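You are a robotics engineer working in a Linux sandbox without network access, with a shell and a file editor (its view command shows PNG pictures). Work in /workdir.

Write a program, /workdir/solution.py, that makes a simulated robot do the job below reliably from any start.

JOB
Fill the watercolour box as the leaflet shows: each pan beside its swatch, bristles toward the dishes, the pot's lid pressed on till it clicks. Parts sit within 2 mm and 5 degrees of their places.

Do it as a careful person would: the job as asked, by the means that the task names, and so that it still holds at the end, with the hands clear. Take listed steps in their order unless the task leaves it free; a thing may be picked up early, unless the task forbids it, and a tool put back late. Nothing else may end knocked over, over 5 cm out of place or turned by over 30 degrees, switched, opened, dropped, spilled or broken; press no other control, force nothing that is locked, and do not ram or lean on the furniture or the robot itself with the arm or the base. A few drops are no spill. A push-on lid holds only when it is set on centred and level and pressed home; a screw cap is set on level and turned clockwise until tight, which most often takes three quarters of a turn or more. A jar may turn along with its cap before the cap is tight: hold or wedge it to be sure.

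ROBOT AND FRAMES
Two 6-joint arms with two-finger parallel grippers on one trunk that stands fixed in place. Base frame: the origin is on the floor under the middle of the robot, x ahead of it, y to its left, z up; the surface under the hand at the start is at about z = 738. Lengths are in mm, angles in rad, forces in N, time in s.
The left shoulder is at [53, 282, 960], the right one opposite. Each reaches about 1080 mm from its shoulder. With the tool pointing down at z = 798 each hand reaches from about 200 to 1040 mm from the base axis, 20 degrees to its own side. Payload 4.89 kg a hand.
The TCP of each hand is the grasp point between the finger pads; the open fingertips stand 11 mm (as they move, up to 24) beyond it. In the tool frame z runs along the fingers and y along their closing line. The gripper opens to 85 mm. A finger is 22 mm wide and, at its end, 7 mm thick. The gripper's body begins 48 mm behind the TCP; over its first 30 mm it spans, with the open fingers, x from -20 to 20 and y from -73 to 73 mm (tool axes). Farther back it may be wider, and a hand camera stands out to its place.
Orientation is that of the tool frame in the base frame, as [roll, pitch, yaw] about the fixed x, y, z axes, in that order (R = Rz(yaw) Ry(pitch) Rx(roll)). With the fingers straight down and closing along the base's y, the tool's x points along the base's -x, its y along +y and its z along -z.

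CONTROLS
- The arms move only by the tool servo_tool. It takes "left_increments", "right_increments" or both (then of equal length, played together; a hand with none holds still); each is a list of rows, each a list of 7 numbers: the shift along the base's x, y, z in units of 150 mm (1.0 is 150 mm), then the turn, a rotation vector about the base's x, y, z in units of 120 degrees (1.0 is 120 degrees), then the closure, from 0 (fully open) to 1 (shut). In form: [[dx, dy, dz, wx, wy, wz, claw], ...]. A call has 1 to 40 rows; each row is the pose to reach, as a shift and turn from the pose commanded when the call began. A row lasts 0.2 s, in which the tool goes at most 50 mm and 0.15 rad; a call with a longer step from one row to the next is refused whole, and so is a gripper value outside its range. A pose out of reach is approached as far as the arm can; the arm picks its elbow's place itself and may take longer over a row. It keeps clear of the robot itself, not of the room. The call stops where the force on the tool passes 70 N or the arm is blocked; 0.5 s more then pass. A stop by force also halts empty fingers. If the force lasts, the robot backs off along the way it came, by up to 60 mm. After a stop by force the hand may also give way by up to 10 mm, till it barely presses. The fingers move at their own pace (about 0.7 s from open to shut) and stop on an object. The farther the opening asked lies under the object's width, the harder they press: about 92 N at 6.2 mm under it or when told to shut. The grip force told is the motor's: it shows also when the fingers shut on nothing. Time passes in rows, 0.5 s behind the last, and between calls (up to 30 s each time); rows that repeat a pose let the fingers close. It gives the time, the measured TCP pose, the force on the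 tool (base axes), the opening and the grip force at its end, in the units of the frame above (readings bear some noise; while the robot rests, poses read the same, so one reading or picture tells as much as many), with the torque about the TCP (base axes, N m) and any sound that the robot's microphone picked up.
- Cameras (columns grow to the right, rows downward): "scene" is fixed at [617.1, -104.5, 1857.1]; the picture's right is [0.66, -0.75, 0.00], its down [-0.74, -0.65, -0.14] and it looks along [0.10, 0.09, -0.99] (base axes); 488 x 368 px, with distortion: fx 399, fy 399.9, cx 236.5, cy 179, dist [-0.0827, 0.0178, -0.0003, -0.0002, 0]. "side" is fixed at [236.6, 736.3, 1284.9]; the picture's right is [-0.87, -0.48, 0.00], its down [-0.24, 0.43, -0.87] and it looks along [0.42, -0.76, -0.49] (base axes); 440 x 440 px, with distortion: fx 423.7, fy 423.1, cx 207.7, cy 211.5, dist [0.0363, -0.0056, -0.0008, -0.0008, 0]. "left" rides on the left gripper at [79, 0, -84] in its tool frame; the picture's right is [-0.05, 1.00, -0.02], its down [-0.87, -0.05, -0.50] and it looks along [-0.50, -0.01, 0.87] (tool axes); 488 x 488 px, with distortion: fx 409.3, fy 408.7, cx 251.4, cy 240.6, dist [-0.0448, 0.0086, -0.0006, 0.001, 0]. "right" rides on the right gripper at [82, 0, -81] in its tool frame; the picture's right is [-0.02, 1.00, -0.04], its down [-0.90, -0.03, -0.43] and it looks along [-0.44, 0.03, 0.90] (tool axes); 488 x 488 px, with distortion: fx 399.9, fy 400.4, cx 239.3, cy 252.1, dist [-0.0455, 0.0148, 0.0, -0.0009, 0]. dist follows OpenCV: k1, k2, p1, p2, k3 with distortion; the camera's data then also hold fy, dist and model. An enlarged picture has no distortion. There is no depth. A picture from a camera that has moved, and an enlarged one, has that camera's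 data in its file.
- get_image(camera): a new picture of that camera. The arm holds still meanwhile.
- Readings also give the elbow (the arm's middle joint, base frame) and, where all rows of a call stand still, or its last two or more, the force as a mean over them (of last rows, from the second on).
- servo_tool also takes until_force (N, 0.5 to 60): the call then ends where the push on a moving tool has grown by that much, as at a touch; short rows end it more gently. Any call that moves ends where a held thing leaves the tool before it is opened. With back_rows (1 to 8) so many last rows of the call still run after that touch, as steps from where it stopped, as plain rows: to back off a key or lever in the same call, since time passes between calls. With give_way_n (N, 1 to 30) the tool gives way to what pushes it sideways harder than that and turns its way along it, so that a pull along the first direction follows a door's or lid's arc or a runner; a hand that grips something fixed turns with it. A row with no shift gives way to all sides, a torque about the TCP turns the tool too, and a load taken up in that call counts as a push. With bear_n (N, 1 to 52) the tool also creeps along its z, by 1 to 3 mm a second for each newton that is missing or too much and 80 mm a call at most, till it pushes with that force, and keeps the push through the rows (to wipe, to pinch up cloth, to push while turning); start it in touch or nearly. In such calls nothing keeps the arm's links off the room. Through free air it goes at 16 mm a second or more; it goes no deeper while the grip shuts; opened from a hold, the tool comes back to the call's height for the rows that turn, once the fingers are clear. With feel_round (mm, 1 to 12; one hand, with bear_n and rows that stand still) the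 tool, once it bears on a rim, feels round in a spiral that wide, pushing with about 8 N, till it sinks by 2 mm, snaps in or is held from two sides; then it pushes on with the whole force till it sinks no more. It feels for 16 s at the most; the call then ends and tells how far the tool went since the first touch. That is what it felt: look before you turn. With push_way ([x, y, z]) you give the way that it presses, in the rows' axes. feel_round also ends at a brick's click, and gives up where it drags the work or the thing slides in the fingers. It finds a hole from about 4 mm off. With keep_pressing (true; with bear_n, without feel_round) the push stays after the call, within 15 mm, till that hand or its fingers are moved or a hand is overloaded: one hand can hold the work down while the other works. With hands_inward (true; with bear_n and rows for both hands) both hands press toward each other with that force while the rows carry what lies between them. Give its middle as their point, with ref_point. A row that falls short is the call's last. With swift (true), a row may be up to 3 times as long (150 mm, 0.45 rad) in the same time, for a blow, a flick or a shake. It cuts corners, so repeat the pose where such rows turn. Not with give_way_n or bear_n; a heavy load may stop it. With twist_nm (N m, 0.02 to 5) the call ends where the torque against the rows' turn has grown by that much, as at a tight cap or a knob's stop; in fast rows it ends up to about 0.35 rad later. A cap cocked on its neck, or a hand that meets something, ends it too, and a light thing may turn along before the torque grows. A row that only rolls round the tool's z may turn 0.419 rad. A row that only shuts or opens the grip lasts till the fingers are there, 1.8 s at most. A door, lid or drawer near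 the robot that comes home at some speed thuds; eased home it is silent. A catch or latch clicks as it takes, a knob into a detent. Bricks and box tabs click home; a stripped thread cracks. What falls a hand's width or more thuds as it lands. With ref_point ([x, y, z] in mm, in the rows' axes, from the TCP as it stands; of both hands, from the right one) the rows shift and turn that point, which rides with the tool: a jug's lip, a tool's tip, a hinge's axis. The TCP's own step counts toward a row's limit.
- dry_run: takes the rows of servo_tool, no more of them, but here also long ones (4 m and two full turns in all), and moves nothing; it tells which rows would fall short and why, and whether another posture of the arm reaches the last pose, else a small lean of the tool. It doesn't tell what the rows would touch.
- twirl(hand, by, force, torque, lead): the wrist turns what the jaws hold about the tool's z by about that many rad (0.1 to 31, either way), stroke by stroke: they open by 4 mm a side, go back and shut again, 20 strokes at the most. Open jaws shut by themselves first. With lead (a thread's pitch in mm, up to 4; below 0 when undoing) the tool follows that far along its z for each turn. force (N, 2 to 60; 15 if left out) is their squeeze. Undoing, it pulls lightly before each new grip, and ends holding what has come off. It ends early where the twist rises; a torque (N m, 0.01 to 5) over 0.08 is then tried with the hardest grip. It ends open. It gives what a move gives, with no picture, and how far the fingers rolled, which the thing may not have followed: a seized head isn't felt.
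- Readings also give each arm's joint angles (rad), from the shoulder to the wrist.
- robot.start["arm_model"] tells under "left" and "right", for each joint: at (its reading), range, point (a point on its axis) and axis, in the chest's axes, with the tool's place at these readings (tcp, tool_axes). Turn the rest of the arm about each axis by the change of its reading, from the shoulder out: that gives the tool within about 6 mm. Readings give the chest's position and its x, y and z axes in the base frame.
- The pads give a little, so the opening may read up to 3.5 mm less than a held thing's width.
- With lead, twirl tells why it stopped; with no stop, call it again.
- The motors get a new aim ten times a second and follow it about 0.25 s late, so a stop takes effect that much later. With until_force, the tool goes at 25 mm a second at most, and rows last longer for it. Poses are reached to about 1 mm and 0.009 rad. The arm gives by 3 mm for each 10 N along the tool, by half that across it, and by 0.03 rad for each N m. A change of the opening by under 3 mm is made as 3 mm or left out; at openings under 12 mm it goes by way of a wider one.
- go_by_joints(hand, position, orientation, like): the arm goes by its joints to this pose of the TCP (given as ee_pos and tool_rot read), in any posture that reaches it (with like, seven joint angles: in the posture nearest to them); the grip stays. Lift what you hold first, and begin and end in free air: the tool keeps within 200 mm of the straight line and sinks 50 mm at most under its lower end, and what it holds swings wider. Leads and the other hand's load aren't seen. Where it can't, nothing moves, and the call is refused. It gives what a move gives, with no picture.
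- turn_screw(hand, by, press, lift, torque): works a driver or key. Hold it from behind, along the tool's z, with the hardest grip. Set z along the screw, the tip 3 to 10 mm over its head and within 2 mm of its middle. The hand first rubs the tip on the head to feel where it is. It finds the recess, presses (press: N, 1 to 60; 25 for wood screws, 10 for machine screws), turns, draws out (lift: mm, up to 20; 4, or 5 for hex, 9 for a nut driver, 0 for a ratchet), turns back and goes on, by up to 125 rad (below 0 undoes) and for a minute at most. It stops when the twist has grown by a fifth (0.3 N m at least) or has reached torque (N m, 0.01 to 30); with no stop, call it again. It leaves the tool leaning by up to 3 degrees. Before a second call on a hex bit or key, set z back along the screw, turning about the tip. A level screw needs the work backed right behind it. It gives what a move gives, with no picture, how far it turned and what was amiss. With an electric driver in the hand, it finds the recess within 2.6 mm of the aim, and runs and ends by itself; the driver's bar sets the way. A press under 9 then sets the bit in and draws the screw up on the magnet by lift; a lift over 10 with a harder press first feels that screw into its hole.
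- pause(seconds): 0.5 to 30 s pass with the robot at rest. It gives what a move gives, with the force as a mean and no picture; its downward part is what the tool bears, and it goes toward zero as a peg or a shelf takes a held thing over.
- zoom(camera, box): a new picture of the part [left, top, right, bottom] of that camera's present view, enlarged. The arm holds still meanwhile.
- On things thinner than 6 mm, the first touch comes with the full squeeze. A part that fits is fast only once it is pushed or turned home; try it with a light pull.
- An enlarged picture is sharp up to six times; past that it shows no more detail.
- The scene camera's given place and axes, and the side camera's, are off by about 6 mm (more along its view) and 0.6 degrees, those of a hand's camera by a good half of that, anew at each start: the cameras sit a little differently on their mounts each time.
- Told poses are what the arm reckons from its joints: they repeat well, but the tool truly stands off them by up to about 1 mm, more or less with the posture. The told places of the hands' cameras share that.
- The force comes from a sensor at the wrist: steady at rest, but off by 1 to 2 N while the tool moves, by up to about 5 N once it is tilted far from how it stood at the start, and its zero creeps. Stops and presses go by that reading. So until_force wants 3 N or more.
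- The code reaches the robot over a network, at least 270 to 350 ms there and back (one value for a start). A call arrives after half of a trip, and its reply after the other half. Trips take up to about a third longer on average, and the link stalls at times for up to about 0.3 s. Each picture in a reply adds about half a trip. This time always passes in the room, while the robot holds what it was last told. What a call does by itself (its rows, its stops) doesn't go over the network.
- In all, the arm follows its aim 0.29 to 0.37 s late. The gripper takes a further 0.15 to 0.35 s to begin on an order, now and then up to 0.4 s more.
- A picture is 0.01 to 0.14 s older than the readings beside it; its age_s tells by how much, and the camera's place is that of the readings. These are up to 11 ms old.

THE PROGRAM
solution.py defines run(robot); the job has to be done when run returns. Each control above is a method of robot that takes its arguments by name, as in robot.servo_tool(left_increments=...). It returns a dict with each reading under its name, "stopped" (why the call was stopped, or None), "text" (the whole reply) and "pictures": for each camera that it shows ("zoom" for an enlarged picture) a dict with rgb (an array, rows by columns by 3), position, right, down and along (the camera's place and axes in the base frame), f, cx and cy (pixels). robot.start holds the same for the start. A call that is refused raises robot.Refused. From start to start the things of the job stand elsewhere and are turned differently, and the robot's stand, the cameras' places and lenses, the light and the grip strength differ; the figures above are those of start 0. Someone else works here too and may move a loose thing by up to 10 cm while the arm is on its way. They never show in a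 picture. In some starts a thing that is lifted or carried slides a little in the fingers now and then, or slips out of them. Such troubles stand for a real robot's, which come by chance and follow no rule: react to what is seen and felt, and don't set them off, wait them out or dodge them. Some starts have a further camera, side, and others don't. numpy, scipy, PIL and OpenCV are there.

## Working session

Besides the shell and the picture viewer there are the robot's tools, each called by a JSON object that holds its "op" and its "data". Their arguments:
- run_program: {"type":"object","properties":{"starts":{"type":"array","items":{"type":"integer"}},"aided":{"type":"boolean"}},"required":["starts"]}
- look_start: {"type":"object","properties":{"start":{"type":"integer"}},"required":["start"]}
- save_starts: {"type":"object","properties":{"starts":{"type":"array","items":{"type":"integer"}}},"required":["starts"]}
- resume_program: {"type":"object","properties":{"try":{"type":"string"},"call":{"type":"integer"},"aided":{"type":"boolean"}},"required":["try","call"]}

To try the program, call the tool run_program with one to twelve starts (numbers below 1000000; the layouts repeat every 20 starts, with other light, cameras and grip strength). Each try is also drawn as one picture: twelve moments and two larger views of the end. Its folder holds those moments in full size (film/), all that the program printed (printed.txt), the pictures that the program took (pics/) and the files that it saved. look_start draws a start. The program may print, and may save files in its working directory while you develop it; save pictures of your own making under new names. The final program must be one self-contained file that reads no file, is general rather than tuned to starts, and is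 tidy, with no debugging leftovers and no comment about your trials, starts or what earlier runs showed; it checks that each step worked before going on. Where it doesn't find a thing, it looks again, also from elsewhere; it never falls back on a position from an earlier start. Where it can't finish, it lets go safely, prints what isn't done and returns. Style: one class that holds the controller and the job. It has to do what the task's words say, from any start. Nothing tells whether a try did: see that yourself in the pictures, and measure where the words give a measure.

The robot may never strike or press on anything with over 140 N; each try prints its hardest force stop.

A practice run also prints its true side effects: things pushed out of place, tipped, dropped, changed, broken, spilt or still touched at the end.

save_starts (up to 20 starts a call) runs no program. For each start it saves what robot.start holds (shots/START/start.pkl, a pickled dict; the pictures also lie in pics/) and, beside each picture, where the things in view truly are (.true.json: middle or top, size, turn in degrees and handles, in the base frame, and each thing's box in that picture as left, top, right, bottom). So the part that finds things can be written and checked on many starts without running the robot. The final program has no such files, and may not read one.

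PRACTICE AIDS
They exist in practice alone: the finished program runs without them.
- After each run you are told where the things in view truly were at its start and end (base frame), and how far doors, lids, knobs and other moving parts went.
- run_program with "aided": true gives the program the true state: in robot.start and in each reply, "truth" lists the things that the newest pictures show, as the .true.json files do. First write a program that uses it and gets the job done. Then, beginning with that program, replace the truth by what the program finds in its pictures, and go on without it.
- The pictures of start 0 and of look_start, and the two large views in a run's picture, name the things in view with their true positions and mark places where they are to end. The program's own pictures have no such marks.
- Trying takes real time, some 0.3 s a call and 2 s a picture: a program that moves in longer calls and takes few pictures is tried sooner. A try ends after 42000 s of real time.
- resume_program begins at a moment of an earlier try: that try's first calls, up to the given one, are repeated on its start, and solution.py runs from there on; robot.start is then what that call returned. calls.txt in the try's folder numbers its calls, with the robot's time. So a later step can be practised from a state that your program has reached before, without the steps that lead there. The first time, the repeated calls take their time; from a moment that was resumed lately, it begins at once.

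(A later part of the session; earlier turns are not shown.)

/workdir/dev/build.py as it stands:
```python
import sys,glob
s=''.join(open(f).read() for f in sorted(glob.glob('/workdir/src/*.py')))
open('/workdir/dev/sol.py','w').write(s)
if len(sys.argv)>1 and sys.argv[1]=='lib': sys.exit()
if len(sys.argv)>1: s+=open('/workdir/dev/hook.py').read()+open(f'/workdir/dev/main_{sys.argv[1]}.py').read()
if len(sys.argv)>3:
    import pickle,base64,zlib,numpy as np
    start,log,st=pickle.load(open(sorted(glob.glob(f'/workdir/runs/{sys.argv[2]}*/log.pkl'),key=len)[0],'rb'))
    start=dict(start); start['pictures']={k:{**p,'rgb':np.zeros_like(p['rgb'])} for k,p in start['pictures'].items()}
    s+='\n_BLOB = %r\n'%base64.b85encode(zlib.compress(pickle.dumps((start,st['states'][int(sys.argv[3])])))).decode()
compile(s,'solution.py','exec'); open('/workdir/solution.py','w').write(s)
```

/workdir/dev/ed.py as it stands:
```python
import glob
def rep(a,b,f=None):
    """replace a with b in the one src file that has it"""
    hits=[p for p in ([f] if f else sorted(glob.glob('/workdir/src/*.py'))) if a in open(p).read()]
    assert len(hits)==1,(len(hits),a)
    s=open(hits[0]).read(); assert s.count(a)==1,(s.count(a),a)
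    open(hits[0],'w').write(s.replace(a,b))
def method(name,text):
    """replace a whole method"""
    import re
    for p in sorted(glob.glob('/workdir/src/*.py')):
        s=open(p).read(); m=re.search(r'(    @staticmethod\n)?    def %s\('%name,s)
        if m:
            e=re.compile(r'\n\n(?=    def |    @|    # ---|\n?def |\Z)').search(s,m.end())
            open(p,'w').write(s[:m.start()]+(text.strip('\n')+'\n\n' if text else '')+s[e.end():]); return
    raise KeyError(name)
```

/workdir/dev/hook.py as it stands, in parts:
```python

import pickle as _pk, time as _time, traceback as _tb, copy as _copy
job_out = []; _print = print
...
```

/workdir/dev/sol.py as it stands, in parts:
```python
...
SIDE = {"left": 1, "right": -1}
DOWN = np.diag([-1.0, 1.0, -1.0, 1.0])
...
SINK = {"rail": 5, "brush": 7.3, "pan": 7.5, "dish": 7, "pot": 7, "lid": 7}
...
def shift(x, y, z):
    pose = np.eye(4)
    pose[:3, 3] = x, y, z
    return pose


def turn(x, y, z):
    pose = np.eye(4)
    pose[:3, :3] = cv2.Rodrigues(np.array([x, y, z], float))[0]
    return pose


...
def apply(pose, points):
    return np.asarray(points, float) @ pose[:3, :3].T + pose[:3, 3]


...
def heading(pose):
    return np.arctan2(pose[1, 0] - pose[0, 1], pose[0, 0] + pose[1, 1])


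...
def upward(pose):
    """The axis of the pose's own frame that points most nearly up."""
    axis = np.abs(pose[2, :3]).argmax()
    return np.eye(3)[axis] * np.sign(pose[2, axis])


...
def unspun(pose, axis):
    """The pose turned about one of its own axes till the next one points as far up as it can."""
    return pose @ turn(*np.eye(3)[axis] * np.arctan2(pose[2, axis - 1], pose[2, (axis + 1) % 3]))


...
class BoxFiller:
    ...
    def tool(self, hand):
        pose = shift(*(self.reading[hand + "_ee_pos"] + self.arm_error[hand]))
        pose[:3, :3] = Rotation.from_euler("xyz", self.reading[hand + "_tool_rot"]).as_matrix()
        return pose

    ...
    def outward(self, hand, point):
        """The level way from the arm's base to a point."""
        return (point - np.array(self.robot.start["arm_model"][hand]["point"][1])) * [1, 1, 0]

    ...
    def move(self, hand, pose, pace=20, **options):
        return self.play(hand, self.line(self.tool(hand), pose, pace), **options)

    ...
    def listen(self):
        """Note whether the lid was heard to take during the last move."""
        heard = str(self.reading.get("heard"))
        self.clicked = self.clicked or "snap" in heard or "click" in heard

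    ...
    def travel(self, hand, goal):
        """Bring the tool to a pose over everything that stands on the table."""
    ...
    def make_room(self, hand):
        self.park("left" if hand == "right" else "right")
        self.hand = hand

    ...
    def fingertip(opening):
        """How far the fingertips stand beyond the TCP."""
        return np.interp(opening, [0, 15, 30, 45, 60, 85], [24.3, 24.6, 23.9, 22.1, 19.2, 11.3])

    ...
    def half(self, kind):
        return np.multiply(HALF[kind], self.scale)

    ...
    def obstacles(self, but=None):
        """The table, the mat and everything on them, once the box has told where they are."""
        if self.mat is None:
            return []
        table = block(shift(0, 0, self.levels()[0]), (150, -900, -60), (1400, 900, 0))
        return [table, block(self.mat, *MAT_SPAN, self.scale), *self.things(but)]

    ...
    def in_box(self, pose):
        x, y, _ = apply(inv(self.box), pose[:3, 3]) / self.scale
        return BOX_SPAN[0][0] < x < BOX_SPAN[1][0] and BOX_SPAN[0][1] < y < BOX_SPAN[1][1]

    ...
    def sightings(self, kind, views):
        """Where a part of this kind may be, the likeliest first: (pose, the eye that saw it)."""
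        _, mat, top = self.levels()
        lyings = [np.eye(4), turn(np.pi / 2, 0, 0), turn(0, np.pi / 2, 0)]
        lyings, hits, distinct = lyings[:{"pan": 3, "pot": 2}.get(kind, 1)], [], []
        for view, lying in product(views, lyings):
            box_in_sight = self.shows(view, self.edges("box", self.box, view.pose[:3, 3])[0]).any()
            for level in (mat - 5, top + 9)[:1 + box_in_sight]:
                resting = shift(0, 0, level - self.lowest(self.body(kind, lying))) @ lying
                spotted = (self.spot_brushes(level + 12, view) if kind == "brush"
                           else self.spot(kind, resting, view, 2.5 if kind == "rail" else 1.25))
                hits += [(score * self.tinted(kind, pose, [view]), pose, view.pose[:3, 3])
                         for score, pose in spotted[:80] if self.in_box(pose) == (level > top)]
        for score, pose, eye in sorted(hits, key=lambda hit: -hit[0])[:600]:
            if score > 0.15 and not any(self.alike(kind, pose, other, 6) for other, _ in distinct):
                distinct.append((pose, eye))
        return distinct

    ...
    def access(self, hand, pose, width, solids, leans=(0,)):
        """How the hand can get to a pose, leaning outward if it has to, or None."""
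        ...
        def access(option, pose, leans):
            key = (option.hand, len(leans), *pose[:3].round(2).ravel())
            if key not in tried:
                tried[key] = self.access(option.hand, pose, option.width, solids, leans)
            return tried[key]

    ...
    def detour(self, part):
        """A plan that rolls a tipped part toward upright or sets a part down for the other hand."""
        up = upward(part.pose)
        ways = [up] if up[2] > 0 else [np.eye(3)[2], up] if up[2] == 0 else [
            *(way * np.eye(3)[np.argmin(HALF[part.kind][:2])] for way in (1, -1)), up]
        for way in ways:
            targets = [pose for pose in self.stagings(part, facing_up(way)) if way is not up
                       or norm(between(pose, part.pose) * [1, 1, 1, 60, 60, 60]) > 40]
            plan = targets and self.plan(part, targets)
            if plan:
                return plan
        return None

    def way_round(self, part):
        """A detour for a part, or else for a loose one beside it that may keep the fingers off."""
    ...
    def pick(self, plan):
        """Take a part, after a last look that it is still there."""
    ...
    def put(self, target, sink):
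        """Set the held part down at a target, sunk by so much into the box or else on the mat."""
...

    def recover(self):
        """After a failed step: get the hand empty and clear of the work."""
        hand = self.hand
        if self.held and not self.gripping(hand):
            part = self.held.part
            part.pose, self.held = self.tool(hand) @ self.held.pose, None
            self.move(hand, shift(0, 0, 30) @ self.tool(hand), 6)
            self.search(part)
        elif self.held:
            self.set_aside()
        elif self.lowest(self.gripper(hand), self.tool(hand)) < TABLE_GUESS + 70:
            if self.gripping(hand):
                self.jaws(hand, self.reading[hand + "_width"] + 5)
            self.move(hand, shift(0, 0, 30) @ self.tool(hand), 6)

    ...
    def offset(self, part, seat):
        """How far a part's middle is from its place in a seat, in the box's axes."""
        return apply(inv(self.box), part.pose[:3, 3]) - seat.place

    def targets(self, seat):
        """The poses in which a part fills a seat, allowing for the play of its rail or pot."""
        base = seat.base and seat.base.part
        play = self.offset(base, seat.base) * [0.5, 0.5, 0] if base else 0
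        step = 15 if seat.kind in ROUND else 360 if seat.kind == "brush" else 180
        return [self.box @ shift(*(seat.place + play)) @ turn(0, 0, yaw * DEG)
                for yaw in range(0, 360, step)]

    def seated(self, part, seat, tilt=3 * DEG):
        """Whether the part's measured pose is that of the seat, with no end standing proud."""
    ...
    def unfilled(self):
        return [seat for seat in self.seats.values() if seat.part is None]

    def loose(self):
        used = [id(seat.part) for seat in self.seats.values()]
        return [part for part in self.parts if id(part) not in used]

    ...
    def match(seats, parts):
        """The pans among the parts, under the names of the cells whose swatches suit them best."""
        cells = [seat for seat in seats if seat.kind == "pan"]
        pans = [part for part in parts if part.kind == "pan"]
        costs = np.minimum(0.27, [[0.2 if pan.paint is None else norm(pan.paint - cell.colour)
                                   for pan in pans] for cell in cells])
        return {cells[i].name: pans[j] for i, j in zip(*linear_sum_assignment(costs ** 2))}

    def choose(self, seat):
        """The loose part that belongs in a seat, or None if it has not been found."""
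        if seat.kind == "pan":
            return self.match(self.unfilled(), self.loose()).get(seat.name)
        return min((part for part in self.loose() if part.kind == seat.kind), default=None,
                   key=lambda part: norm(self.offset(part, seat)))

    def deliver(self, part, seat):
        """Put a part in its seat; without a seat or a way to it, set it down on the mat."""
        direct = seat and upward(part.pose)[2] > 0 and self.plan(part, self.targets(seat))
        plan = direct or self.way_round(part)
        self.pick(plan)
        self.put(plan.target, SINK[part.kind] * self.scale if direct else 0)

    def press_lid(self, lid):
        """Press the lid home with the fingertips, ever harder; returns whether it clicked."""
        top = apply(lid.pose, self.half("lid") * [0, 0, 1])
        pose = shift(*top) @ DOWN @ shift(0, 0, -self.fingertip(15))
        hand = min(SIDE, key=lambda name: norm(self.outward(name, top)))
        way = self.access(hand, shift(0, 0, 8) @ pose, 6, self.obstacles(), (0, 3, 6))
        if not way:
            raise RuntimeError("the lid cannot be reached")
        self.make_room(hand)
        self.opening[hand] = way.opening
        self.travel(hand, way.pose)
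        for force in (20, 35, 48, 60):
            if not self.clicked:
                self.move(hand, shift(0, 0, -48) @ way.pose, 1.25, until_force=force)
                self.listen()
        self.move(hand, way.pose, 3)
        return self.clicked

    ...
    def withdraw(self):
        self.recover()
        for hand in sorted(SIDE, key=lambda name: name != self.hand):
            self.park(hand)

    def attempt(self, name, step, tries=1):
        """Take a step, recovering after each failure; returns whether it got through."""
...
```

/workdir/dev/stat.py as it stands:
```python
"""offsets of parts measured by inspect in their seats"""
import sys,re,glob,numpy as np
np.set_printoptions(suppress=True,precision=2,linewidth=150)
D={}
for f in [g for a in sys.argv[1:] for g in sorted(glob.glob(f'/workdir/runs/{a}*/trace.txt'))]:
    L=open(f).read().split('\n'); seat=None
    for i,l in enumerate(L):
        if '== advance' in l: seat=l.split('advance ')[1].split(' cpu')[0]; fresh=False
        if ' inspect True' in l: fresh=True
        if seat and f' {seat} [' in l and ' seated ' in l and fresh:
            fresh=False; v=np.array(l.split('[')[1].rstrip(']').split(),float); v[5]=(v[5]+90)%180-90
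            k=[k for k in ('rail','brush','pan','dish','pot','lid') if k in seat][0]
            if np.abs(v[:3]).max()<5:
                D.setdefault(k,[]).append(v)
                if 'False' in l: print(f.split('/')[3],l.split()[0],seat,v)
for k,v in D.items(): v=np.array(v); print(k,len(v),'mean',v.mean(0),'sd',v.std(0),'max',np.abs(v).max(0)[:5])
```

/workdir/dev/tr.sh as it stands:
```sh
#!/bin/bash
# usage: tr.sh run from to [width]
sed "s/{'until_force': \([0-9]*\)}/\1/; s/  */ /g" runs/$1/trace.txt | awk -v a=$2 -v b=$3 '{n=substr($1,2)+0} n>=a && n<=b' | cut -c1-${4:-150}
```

```bash
cd /workdir && python - <<'EOF'
import sys; sys.path.insert(0,'dev')
from ed import *
rep('''                return plan
        raise RuntimeError(f"there is no way to take hold of the {part.kind}")
''','''                return plan
        return None
''')
method('choose','''
    def choose(self, seat):
        """The loose part that belongs in a seat, or None if it has not been found."""
        if seat.kind == "pan":
            return self.match(self.unfilled(), self.loose()).get(seat.name)
        twins = [twin for twin in self.unfilled() if twin.kind == seat.kind and twin is not seat]
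        spare = [part for part in self.loose()
                 if part.kind == seat.kind and not any(self.seated(part, twin) for twin in twins)]
        return min(spare, default=None, key=lambda part: norm(self.offset(part, seat)))
''')
method('deliver','''
    def deliver(self, part, seat):
        """Put a part in its seat; without a seat or a way to it, get it to a better place."""
        direct = seat and upward(part.pose)[2] > 0 and self.plan(part, self.targets(seat))
        plan = direct or self.way_round(part)
        if plan:
            self.pick(plan)
            self.put(plan.target, SINK[part.kind] * self.scale if direct else 0)
        elif self.in_box(part.pose):
            raise RuntimeError(f"there is no way to take hold of the {part.kind}")
        else:
            self.drag(part)
''')
method('press_lid','')
rep('''    def recover(self):''','''    def poise(self, point, yaw=0.0):
        """Bring the nearer hand's fingertips close over a point; returns the hand and its pose."""
        pose = shift(*point) @ turn(0, 0, yaw) @ DOWN @ shift(0, 0, -8 - self.fingertip(15))
        hand = min(SIDE, key=lambda name: norm(self.outward(name, point)))
        way = self.access(hand, pose, 6, self.obstacles(), (0, 3, 6))
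        if not way:
            raise RuntimeError("the fingertips cannot get to the part")
        self.make_room(hand)
        self.opening[hand] = way.opening
        self.travel(hand, way.pose)
        return hand, way.pose

    def drag(self, part):
        """Draw a part sideways away from the box, with the fingertips on top of it."""
        yaw = np.arctan(np.tan(heading(unspun(part.pose, 1))))
        away = turn(0, 0, yaw)[:3, 0]
        away *= np.sign(away @ (part.pose - self.box)[:3, 3])
        top = apply(part.pose, upward(part.pose) * self.half(part.kind))
        hand, over = self.poise(top + 6 * away, yaw)
        if not self.move(hand, shift(0, 0, -16) @ over, 1.25, until_force=4):
            raise RuntimeError(f"the fingertips missed the {part.kind}")
        self.move(hand, shift(*14 * away) @ self.tool(hand), 0.7, bear_n=4)
        self.move(hand, shift(0, 0, 30) @ self.tool(hand), 5)

    def press_lid(self, lid):
        """Press the lid home with the fingertips, ever harder; returns whether it clicked."""
        hand, over = self.poise(apply(lid.pose, self.half("lid") * [0, 0, 1]))
        for force in (20, 35, 48, 60):
            if not self.clicked:
                self.move(hand, shift(0, 0, -48) @ over, 1.25, until_force=force)
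                self.listen()
        self.move(hand, over, 3)
        return self.clicked

    def recover(self):''')
EOF
grep "advance" runs/022_start3/trace.txt | sed -n '12,15p'; cat > dev/main_e5.py <<'EOF'
def _main(j):
    for s in j.seats.values(): s.turns = 0
    first = j.unfilled()[0]
    for _ in range(9):
        if first.part is None: j.attempt(first.name, partial(j.advance, j.unfilled()[0]))
    j.withdraw()
EOF
python dev/build.py full && timeout 500 python dev/mock.py 016_start2 2>&1 | tail -1 | cut -c1-200; python dev/build.py e5 022_start3 294
```

```text
#259 t=532 == advance far brush cpu 146
#265 t=544 == advance near brush cpu 147
#277 t=572 FAIL advance the brush slipped out of the fingers
#288 t=588 == advance near brush cpu 175
016_start2 #346 t=893 PRINT The box is filled. cpu 6 calls 346 t 892.7999999999998
```

{"op": "resume_program", "data": {"try": "022_start3", "call": 294, "aided": true}}

```text
start 3: the program ran to its end; ended at 717 s after 38 calls; force stops 0; side effects: none; picture: runs/023_start3/film.png
truly, at the start (base frame, mm): pan rail middle [793.0, 374.0, 763.0], turned 104.0 degrees; pan rail middle [691.0, 371.0, 763.0], turned 111.0 degrees; blue paint pan middle [545.0, -178.0, 754.0], turned -97.0 degrees; red paint pan middle [558.0, -247.0, 754.0], turned 163.0 degrees; black paint pan middle [560.0, -370.0, 754.0], turned -151.0 degrees; beige paint pan middle [772.0, -267.0, 764.0], turned 13.0 degrees; yellow paint pan middle [748.0, -228.0, 764.0], turned -48.0 degrees; teal paint pan middle [616.0, -394.0, 764.0], turned -30.0 degrees; pink paint pan middle [707.0, -262.0, 764.0], turned 112.0 degrees; brown paint pan middle [753.0, -314.0, 764.0], turned 70.0 degrees; green paint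 pan middle [702.0, -313.0, 764.0], turned -56.0 degrees; grey paint pan middle [673.0, -227.0, 764.0], turned -116.0 degrees; orange paint pan middle [715.0, -376.0, 764.0], turned 135.0 degrees; purple paint pan middle [734.0, -434.0, 756.0], turned 73.0 degrees; paint dish middle [850.0, -201.0, 766.0], turned 172.0 degrees; paint dish middle [855.0, -289.0, 766.0], turned -175.0 degrees
truly, at the end (base frame, mm): pan rail middle [749.0, 24.0, 776.0], turned 97.0 degrees; pan rail middle [658.0, 14.0, 776.0], turned 96.0 degrees; blue paint pan middle [545.0, -178.0, 754.0], turned -97.0 degrees; red paint pan middle [558.0, -247.0, 754.0], turned 163.0 degrees; black paint pan middle [560.0, -370.0, 754.0], turned -151.0 degrees; beige paint pan middle [772.0, -267.0, 764.0], turned 13.0 degrees; yellow paint pan middle [748.0, -228.0, 764.0], turned -48.0 degrees; teal paint pan middle [616.0, -394.0, 764.0], turned -30.0 degrees; pink paint pan middle [707.0, -262.0, 764.0], turned 112.0 degrees; brown paint pan middle [753.0, -314.0, 764.0], turned 70.0 degrees; green paint pan middle [702.0, -313.0, 764.0], turned -56.0 degrees; grey paint pan middle [673.0, -227.0, 764.0], turned -116.0 degrees; orange paint pan middle [715.0, -376.0, 764.0], turned 135.0 degrees; purple paint pan middle [734.0, -434.0, 756.0], turned 73.0 degrees; paint dish middle [850.0, -201.0, 766.0], turned 172.0 degrees; paint dish middle [855.0, -289.0, 766.0], turned -175.0 degrees
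#37 t=712 recover cpu 11 calls 38 t 717.3
```

```bash
cd /workdir && bash dev/tr.sh 023_start3 0 300 140 | grep -vE "settle|fit |advance|seated False"
```

```text
#7 t=637 inspect True brush [692.1 136.5 760.8 -0.1 0. 96.5] None
#9 t=653 move left 4 stopped left [ 0.1 0.3 -7.7] F [-0.1, 1.1, 0.2] []
#10 t=658 move left {'bear_n': 4} free left [-0.9 1.3 0.2] F [-0.2, 0.5, 3.4] []
#17 t=672 inspect True brush [691.5 143.2 760.9 0. 0. 96.5] None
#17 t=672 pick left brush cost 1.6 w 9.8 open 15.8 [ 658.2 139.4 782.1 -180. -0. -173.5] -> [688.2 51.5 808.8 180. 0. 96.8]
#20 t=680 move left 7 free left [0.1 0. 0.4] F [-0.2, 0.9, -0.6] []
#21 t=681 jaws left 4.8 -> 9.6 35.0 F [-0.4, 1.0, -0.7]
#25 t=690 move left 7 free left [-0.1 -0.6 -0.8] F [-0.5, 1.0, -0.5] []
#29 t=697 move left 8 stopped left [-0. 0. -4.3] F [0.1, 0.9, 0.4] []
#30 t=699 jaws left 15.8 -> 15.6 0.0 F [0.0, 0.8, -0.4]
#37 t=712 inspect True brush [691.8 17.8 787.5 -0.2 -0. 6.9] None
#37 t=712 seated True near brush [-0.2 -0.1 -0.1 -0.2 -0. -0. ]
#37 t=712 recover
```

```bash
cd /workdir && python - <<'EOF'
import sys; sys.path.insert(0,'dev')
from ed import *
rep('''        lyings = [np.eye(4), turn(np.pi / 2, 0, 0), turn(0, np.pi / 2, 0)]
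        lyings, hits, distinct = lyings[:{"pan": 3, "pot": 2}.get(kind, 1)], [], []
        for view, lying in product(views, lyings):
''','''        faces = {"pan": 3, "pot": 2, "rail": 2 if self.tried_grips else 1}.get(kind, 1)
        lyings, hits, distinct = [np.eye(4), turn(0, np.pi / 2, 0), turn(np.pi / 2, 0, 0)], [], []
        for view, lying in product(views, lyings[:faces]):
''')
rep('''        elif self.in_box(part.pose):
            raise RuntimeError(f"there is no way to take hold of the {part.kind}")
''','')
method('drag','''
    def drag(self, part):
        """With the fingertips on top of it, pull a part off its side or away from the box."""
        yaw, up = np.arctan(np.tan(heading(unspun(part.pose, 1)))), upward(part.pose)
        away = turn(0, 0, yaw)[:3, 0]
        away *= np.sign(away @ (-part.pose[:3, 2] if up[0] else (part.pose - self.box)[:3, 3]))
        hand, over = self.poise(apply(part.pose, up * self.half(part.kind)) + 6 * away, yaw)
        if not self.move(hand, shift(0, 0, -16) @ over, 1.25, until_force=4):
            raise RuntimeError(f"the fingertips missed the {part.kind}")
        self.move(hand, shift(*18 * away) @ self.tool(hand), 0.7, bear_n=4)
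        self.move(hand, shift(0, 0, 30) @ over, 5)
''')
EOF
cd dev; python lost.py 022_start108,215,rail,711,31,779
```

```text
022_start108 215 [711.  31. 779.] sightings 48 near [(0, [712.0, 34.0, 790.0, -173.0, 90.0, 0.0]), (1, [707.0, 28.0, 790.0, -173.0, 90.0, 0.0]), (41, [708.0, 18.0, 790.0, -173.0, 90.0, 0.0])]
  3 5 [711.  31. 781. -72.  88. 100.] 0.63 221 tint 1.00
  tries [1, 0] 2s [('rail', [711.0, 31.0, 781.0, -72.0, 88.0, 100.0], 0.63)]/workdir/dev/lost.py:30: UserWarning: Gimbal lock detected. Setting third angle to zero since it is not possible to uniquely determine all angles.
  r,c,k,*at=a.split(','); why(r,int(c),k,at or None)
```

```bash
cd /workdir && sed -i 's/^import pickle as _pk, time/import warnings; warnings.simplefilter("ignore")\nimport pickle as _pk, time/' dev/hook.py && python dev/build.py e5 022_start108 215
```

```text
(no output)
```

{"op": "resume_program", "data": {"try": "022_start108", "call": 215, "aided": true}}

```text
start 108: the program ran to its end; ended at 918 s after 233 calls; force stops 0; side effects: none; picture: runs/024_start108/film.png
truly, at the start (base frame, mm): pan rail middle [897.0, 227.0, 752.0], turned 90.0 degrees; pan rail middle [791.0, 232.0, 752.0], turned 79.0 degrees; blue paint pan middle [718.0, -264.0, 753.0], turned 173.0 degrees; red paint pan middle [575.0, -298.0, 753.0], turned -11.0 degrees; black paint pan middle [512.0, -344.0, 743.0], turned -45.0 degrees; beige paint pan middle [545.0, -410.0, 743.0], turned -70.0 degrees; yellow paint pan middle [754.0, -370.0, 753.0], turned 33.0 degrees; teal paint pan middle [734.0, -330.0, 753.0], turned -141.0 degrees; pink paint pan middle [658.0, -318.0, 753.0], turned 104.0 degrees; brown paint pan middle [662.0, -420.0, 743.0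], turned -55.0 degrees; green paint pan middle [747.0, -210.0, 753.0], turned 34.0 degrees; grey paint pan middle [695.0, -216.0, 753.0], turned -173.0 degrees; orange paint pan middle [604.0, -189.0, 753.0], turned 85.0 degrees; purple paint pan middle [682.0, -279.0, 753.0], turned -161.0 degrees; paint dish middle [820.0, -234.0, 755.0], turned -144.0 degrees; paint dish middle [843.0, -368.0, 755.0], turned -166.0 degrees
truly, at the end (base frame, mm): pan rail middle [622.0, -54.0, 764.0], turned 84.0 degrees; pan rail middle [797.0, 2.0, 764.0], turned -96.0 degrees; blue paint pan middle [718.0, -264.0, 753.0], turned 173.0 degrees; red paint pan middle [575.0, -298.0, 753.0], turned -11.0 degrees; black paint pan middle [512.0, -344.0, 743.0], turned -45.0 degrees; beige paint pan middle [545.0, -410.0, 743.0], turned -70.0 degrees; yellow paint pan middle [754.0, -370.0, 753.0], turned 33.0 degrees; teal paint pan middle [734.0, -330.0, 753.0], turned -141.0 degrees; pink paint pan middle [658.0, -318.0, 753.0], turned 104.0 degrees; brown paint pan middle [662.0, -420.0, 743.0], turned -55.0 degrees; green paint pan middle [747.0, -210.0, 753.0], turned 34.0 degrees; grey paint pan middle [695.0, -216.0, 753.0], turned -173.0 degrees; orange paint pan middle [604.0, -189.0, 753.0], turned 85.0 degrees; purple paint pan middle [682.0, -279.0, 753.0], turned -161.0 degrees; paint dish middle [820.0, -234.0, 755.0], turned -144.0 degrees; paint dish middle [843.0, -368.0, 755.0], turned -166.0 degrees
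#231 t=911 recover cpu 70 calls 233 t 917.6
```

```bash
cd /workdir && bash dev/tr.sh 024_start108 0 900 140 | grep -vE "settle|fit |advance|seated False|7 free|8 free" | head -40
```

```text
#78 t=542 discover [('rail', 734, 254, 784, -174, 86, 1, 0.5)] missing {}
#87 t=590 inspect False rail [ 734.1 254. 784.5 -173.6 85.8 1. ] None
#87 t=590 search rail [ 734.1 254. 784.5 -173.6 85.8 1. ]
#87 t=590 strike rail [ 734.1 254. 784.5 -173.6 85.8 1. ]
#97 t=607 discover [('rail', 749, 238, 786, 175, 71, -10, 0.42)] missing {}
#105 t=641 inspect True rail [ 746.8 241.1 791.4 -179.8 46.1 -5.6] None
#105 t=641 pick right rail cost 1.3 w 13.3 open 22.3 [ 740.4 241.8 798.1 -136.1 0.1 -95.8] -> [ 638.3 95.1 773.7 -180. 0. -125.9]
#108 t=652 PRINT near rail: the rail is no longer where it was
#108 t=652 recover
#122 t=688 inspect False rail [ 746.8 241.1 791.4 -179.8 46.1 -5.6] None
#122 t=688 search rail [ 746.8 241.1 791.4 -179.8 46.1 -5.6]
#122 t=688 strike rail [ 746.8 241.1 791.4 -179.8 46.1 -5.6]
#132 t=704 discover [('rail', 711, 31, 780, -72, 88, 100, 0.68)] missing {}
#138 t=719 inspect True rail [711.6 31.3 780.1 -94.6 88.2 77.9] None
#138 t=719 pick left rail cost 1.4 w 13.3 open 22.3 [711.6 31. 789.4 179.9 -1.8 82.5] -> [622.9 -54.1 773.7 180. 0. 84.1]
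#142 t=730 jaws left 8.3 -> 13.2 39.5 F [0.2, 0.7, 0.7]
#149 t=741 move left 8 stopped left [ 0.2 0.2 -7.3] F [0.3, 0.9, 3.2] []
#150 t=743 jaws left 22.3 -> 22.5 0.1 F [0.7, 1.0, 0.4]
#157 t=757 inspect True rail [ 622.5 -54.1 764.7 -174.1 89.8 0.1] None
#157 t=757 pick left rail cost 1.3 w 13.3 open 22.3 [622.5 -54.1 774.1 179.8 -0. 84.3] -> [ 638.3 95.1 773.7 -180. 0. -125.9]
#162 t=769 jaws left 8.3 -> 13.2 38.8 F [0.8, 0.3, 0.9]
#170 t=784 move left 8 stopped left [-0.3 0.1 -5.7] F [0.0, 0.6, 1.6] []
#171 t=786 jaws left 22.3 -> 22.5 0.1 F [0.5, 0.2, 1.2]
#178 t=799 inspect True rail [ 636.7 95.3 765. -176.2 89.3 148.2] None
#178 t=799 pick left rail cost 1.3 w 13.3 open 22.3 [ 636.7 95.2 774.3 179.3 -0. -125.5] -> [622.9 -54.1 773.7 180. 0. 84.1]
#182 t=809 jaws left 8.3 -> 13.2 38.4 F [0.8, 0.8, 0.0]
#189 t=823 move left 8 stopped left [ 0.5 0.3 -5.6] F [0.6, -0.2, 1.5] []
#190 t=825 jaws left 22.3 -> 22.5 0.1 F [0.2, 0.7, 0.1]
#197 t=839 inspect True rail [622. -53.3 764.4 -85.1 89.8 89.1] None
#197 t=839 pick left rail cost 2.1 w 13.3 open 22.3 [ 619.1 -81.8 773.7 -180. -0.2 84.2] -> [ 655. 118.2 773.7 -180. 0. -125.9]
#201 t=850 jaws left 8.3 -> 13.2 38.2 F [0.4, 0.8, 0.6]
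#209 t=866 move left 8 stopped left [-0.4 0.4 -5.9] F [0.4, 0.5, 2.0] []
#210 t=868 jaws left 19.3 -> 19.5 0.0 F [0.6, -0.2, 0.7]
#217 t=881 inspect True rail [ 639. 95.8 764.6 -174.2 89.3 149.6] None
#217 t=881 pick left rail cost 2.4 w 13.3 open 19.3 [ 656. 118.8 773.9 179.3 -0.1 -126.2] -> [620. -82.5 773.7 180. 0. 84.1]
#221 t=892 jaws left 8.3 -> 13.2 39.9 F [0.3, 0.3, 0.3]
#229 t=907 move left 8 stopped left [ 0.2 -0.4 -6.7] F [0.5, -0.1, 2.5] []
#230 t=908 jaws left 22.3 -> 22.5 0.0 F [0.9, 0.5, 0.5]
#231 t=911 recover
```

```bash
cd /workdir && python - <<'EOF'
import sys; sys.path.insert(0,'dev')
from ed import *
rep('''        faces = {"pan": 3, "pot": 2, "rail": 2 if self.tried_grips else 1}.get(kind, 1)
        lyings, hits, distinct = [np.eye(4), turn(0, np.pi / 2, 0), turn(np.pi / 2, 0, 0)], [], []
        for view, lying in product(views, lyings[:faces]):
''','''        lyings, hits, distinct = [np.eye(4), turn(np.pi / 2, 0, 0), turn(0, np.pi / 2, 0)], [], []
        for view, lying in product(views, lyings[:{"pan": 3, "pot": 2}.get(kind, 1)]):
''')
method('drag','''
    def drag(self, part):
        """Draw a part sideways away from the box, with the fingertips on top of it."""
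        yaw = np.arctan(np.tan(heading(unspun(part.pose, 1))))
        away = turn(0, 0, yaw)[:3, 0]
        away *= np.sign(away @ (part.pose - self.box)[:3, 3])
        top = apply(part.pose, upward(part.pose) * self.half(part.kind))
        hand, over = self.poise(top + 6 * away, yaw)
        if not self.move(hand, shift(0, 0, -16) @ over, 1.25, until_force=4):
            raise RuntimeError(f"the fingertips missed the {part.kind}")
        self.move(hand, shift(*16 * away) @ self.tool(hand), 0.7, bear_n=4)
        self.move(hand, shift(0, 0, 30) @ self.tool(hand), 5)
''')
EOF
for r in 1 34 110 107; do echo == $r; grep -E "PRINT" runs/022_start$r/trace.txt | grep -vE "slipped|box at|filled" | sed 's/ t=[0-9]* PRINT//' | cut -c1-70; done; python dev/stat.py 022 | tail -6 | cut -c1-140; grep -h -E "until_force': (20|35|48|60)" runs/022*/trace.txt runs/017*/trace.txt | cut -c1-120 | sed 's/  */ /g' | tail -22
```

```text
== 1
#870 near pan 5: to be looked at again
== 34
#980 lid: the lid cannot be made out in the fingers
== 110
== 107
#278 far pan 4: the pan is no longer where it was
rail 15 mean [ 0.01 -0.31 -0.27 -0.01  0.09  0.  ] sd [0.38 0.3  0.23 0.09 0.15 0.13] max [0.6 0.6 0.6 0.2 0.3]
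brush 27 mean [-0.17 -0.34  0.37 -0.04  0.   -0.04] sd [0.38 1.21 0.28 0.24 0.   0.3 ] max [0.7 3.9 1.  1.  0. ]
pan 73 mean [ 0.1   0.14 -0.11 -0.11  0.02 -0.03] sd [0.42 0.45 0.23 0.35 0.43 0.32] max [1.  1.1 0.6 1.1 1.4]
dish 12 mean [  0.23   0.08   0.     0.    -0.38 -43.36] sd [ 0.3   0.2   0.19  0.    0.19 49.45] max [0.6 0.4 0.4 0.  0.7]
pot 5 mean [ 0.18  0.24  0.12  0.   -0.22 -8.92] sd [ 0.31  0.19  0.07  0.    0.07 54.38] max [0.7 0.5 0.2 0.  0.3]
lid 8 mean [ 0.18 -0.05  0.16  0.   -0.95 16.89] sd [ 0.32  0.3   0.69  0.    0.22 12.04] max [0.9 0.5 1.  0.  1.3]
#914 t=1998 move right {'until_force': 48} stopped left [ -0.3 0.1 -38.8] F [-1.1, 0.1, 4.7] ['heard: snap']
#922 t=1831 move right {'until_force': 20} stopped left [ -1. 0.3 -39.9] F [-0.2, 0.1, 2.6] []
#923 t=1835 move right {'until_force': 35} stopped left [ -1.2 -0.4 -38.6] F [-1.0, 0.0, 6.0] ['heard: snap']
#833 t=1660 move right {'until_force': 20} stopped left [ -1.1 -0. -40. ] F [0.5, 0.2, 3.3] []
#834 t=1664 move right {'until_force': 35} stopped left [ -0.8 1.9 -40. ] F [0.1, -3.5, 6.2] ['heard: snap']
#1085 t=2232 move right {'until_force': 20} stopped left [ -0.8 -0.3 -39.2] F [-1.9, 0.8, 2.3] ['heard: snap']
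#568 t=1168 move right {'until_force': 20} stopped left [ 0.1 0.2 -39.4] F [-1.9, -0.1, 2.9] ['heard: snap']
#547 t=1190 move right {'until_force': 20} stopped left [ -0.8 -0. -40.1] F [-0.3, 0.3, 3.7] []
#548 t=1195 move right {'until_force': 35} stopped left [ -1.2 0.2 -39.7] F [-1.5, 0.4, 4.8] []
#549 t=1200 move right {'until_force': 48} stopped left [ -1.3 1.7 -38.9] F [-1.4, -1.7, 6.0] ['heard: snap']
#583 t=1164 move right {'until_force': 20} stopped left [ -1.1 -0.2 -40.2] F [-1.1, 0.3, 3.1] []
#584 t=1168 move right {'until_force': 35} stopped left [ -0.8 -0.5 -38.9] F [-2.1, 0.6, 5.2] ['heard: snap']
#738 t=1508 move right {'until_force': 20} stopped left [ -0.5 0.2 -39.3] F [-1.1, -0.7, 2.7] ['heard: snap']
#571 t=1184 move right {'until_force': 20} stopped left [ -1.2 -0.4 -40.1] F [0.7, 0.8, 2.0] []
#572 t=1189 move right {'until_force': 35} stopped left [ -0.5 -0.1 -38.6] F [1.0, 1.1, 4.5] ['heard: snap']
#553 t=1194 move right {'until_force': 20} stopped left [ -0.6 0.4 -39.1] F [-0.2, -0.3, 2.7] ['heard: snap']
#579 t=1226 move right {'until_force': 20} stopped left [ -0.8 -0.1 -39.8] F [0.6, 0.3, 2.8] []
#580 t=1230 move right {'until_force': 35} stopped left [ -1. -0.3 -38.5] F [2.0, 0.7, 4.5] ['heard: snap']
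#554 t=1130 move right {'until_force': 20} stopped left [ -0.1 -0.3 -39.3] F [-0.8, -0.8, 3.6] ['heard: snap']
#549 t=1166 move right {'until_force': 20} stopped left [ -0.3 -0.1 -39.2] F [0.5, 0.6, 1.7] ['heard: snap']
#570 t=1192 move right {'until_force': 20} stopped left [ 0.1 -0.1 -39. ] F [0.0, -0.1, 3.5] ['heard: snap']
#601 t=1239 move right {'until_force': 20} stopped left [ -0.3 0.3 -39.2] F [-1.0, -0.3, 2.9] ['heard: snap']
```

```bash
cd /workdir && python dev/build.py full && timeout 500 python dev/mock.py 016_start2 016_start34 2>&1 | tail -30; awk 'length>100' src/*.py | head
```

```text
016_start2 #346 t=893 PRINT The box is filled. cpu 5 calls 346 t 892.7999999999998
016_start34 #368 t=955 PRINT The box is filled. cpu 7 calls 368 t 954.8000000000019
```

```bash
cd /workdir && wc -l src/*.py && cat dev/build.py
```

```text
  157 src/a_head.py
  249 src/b_arm.py
  376 src/c_see.py
  138 src/d_box.py
  255 src/e_parts.py
  140 src/f_plan.py
  153 src/g_hand.py
  161 src/h_job.py
 1629 total
import sys,glob
s=''.join(open(f).read() for f in sorted(glob.glob('/workdir/src/*.py')))
open('/workdir/dev/sol.py','w').write(s)
if len(sys.argv)>1 and sys.argv[1]=='lib': sys.exit()
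if len(sys.argv)>1: s+=open('/workdir/dev/hook.py').read()+open(f'/workdir/dev/main_{sys.argv[1]}.py').read()
if len(sys.argv)>3:
    import pickle,base64,zlib,numpy as np
    start,log,st=pickle.load(open(sorted(glob.glob(f'/workdir/runs/{sys.argv[2]}*/log.pkl'),key=len)[0],'rb'))
    start=dict(start); start['pictures']={k:{**p,'rgb':np.zeros_like(p['rgb'])} for k,p in start['pictures'].items()}
    s+='\n_BLOB = %r\n'%base64.b85encode(zlib.compress(pickle.dumps((start,st['states'][int(sys.argv[3])])))).decode()
compile(s,'solution.py','exec'); open('/workdir/solution.py','w').write(s)
```

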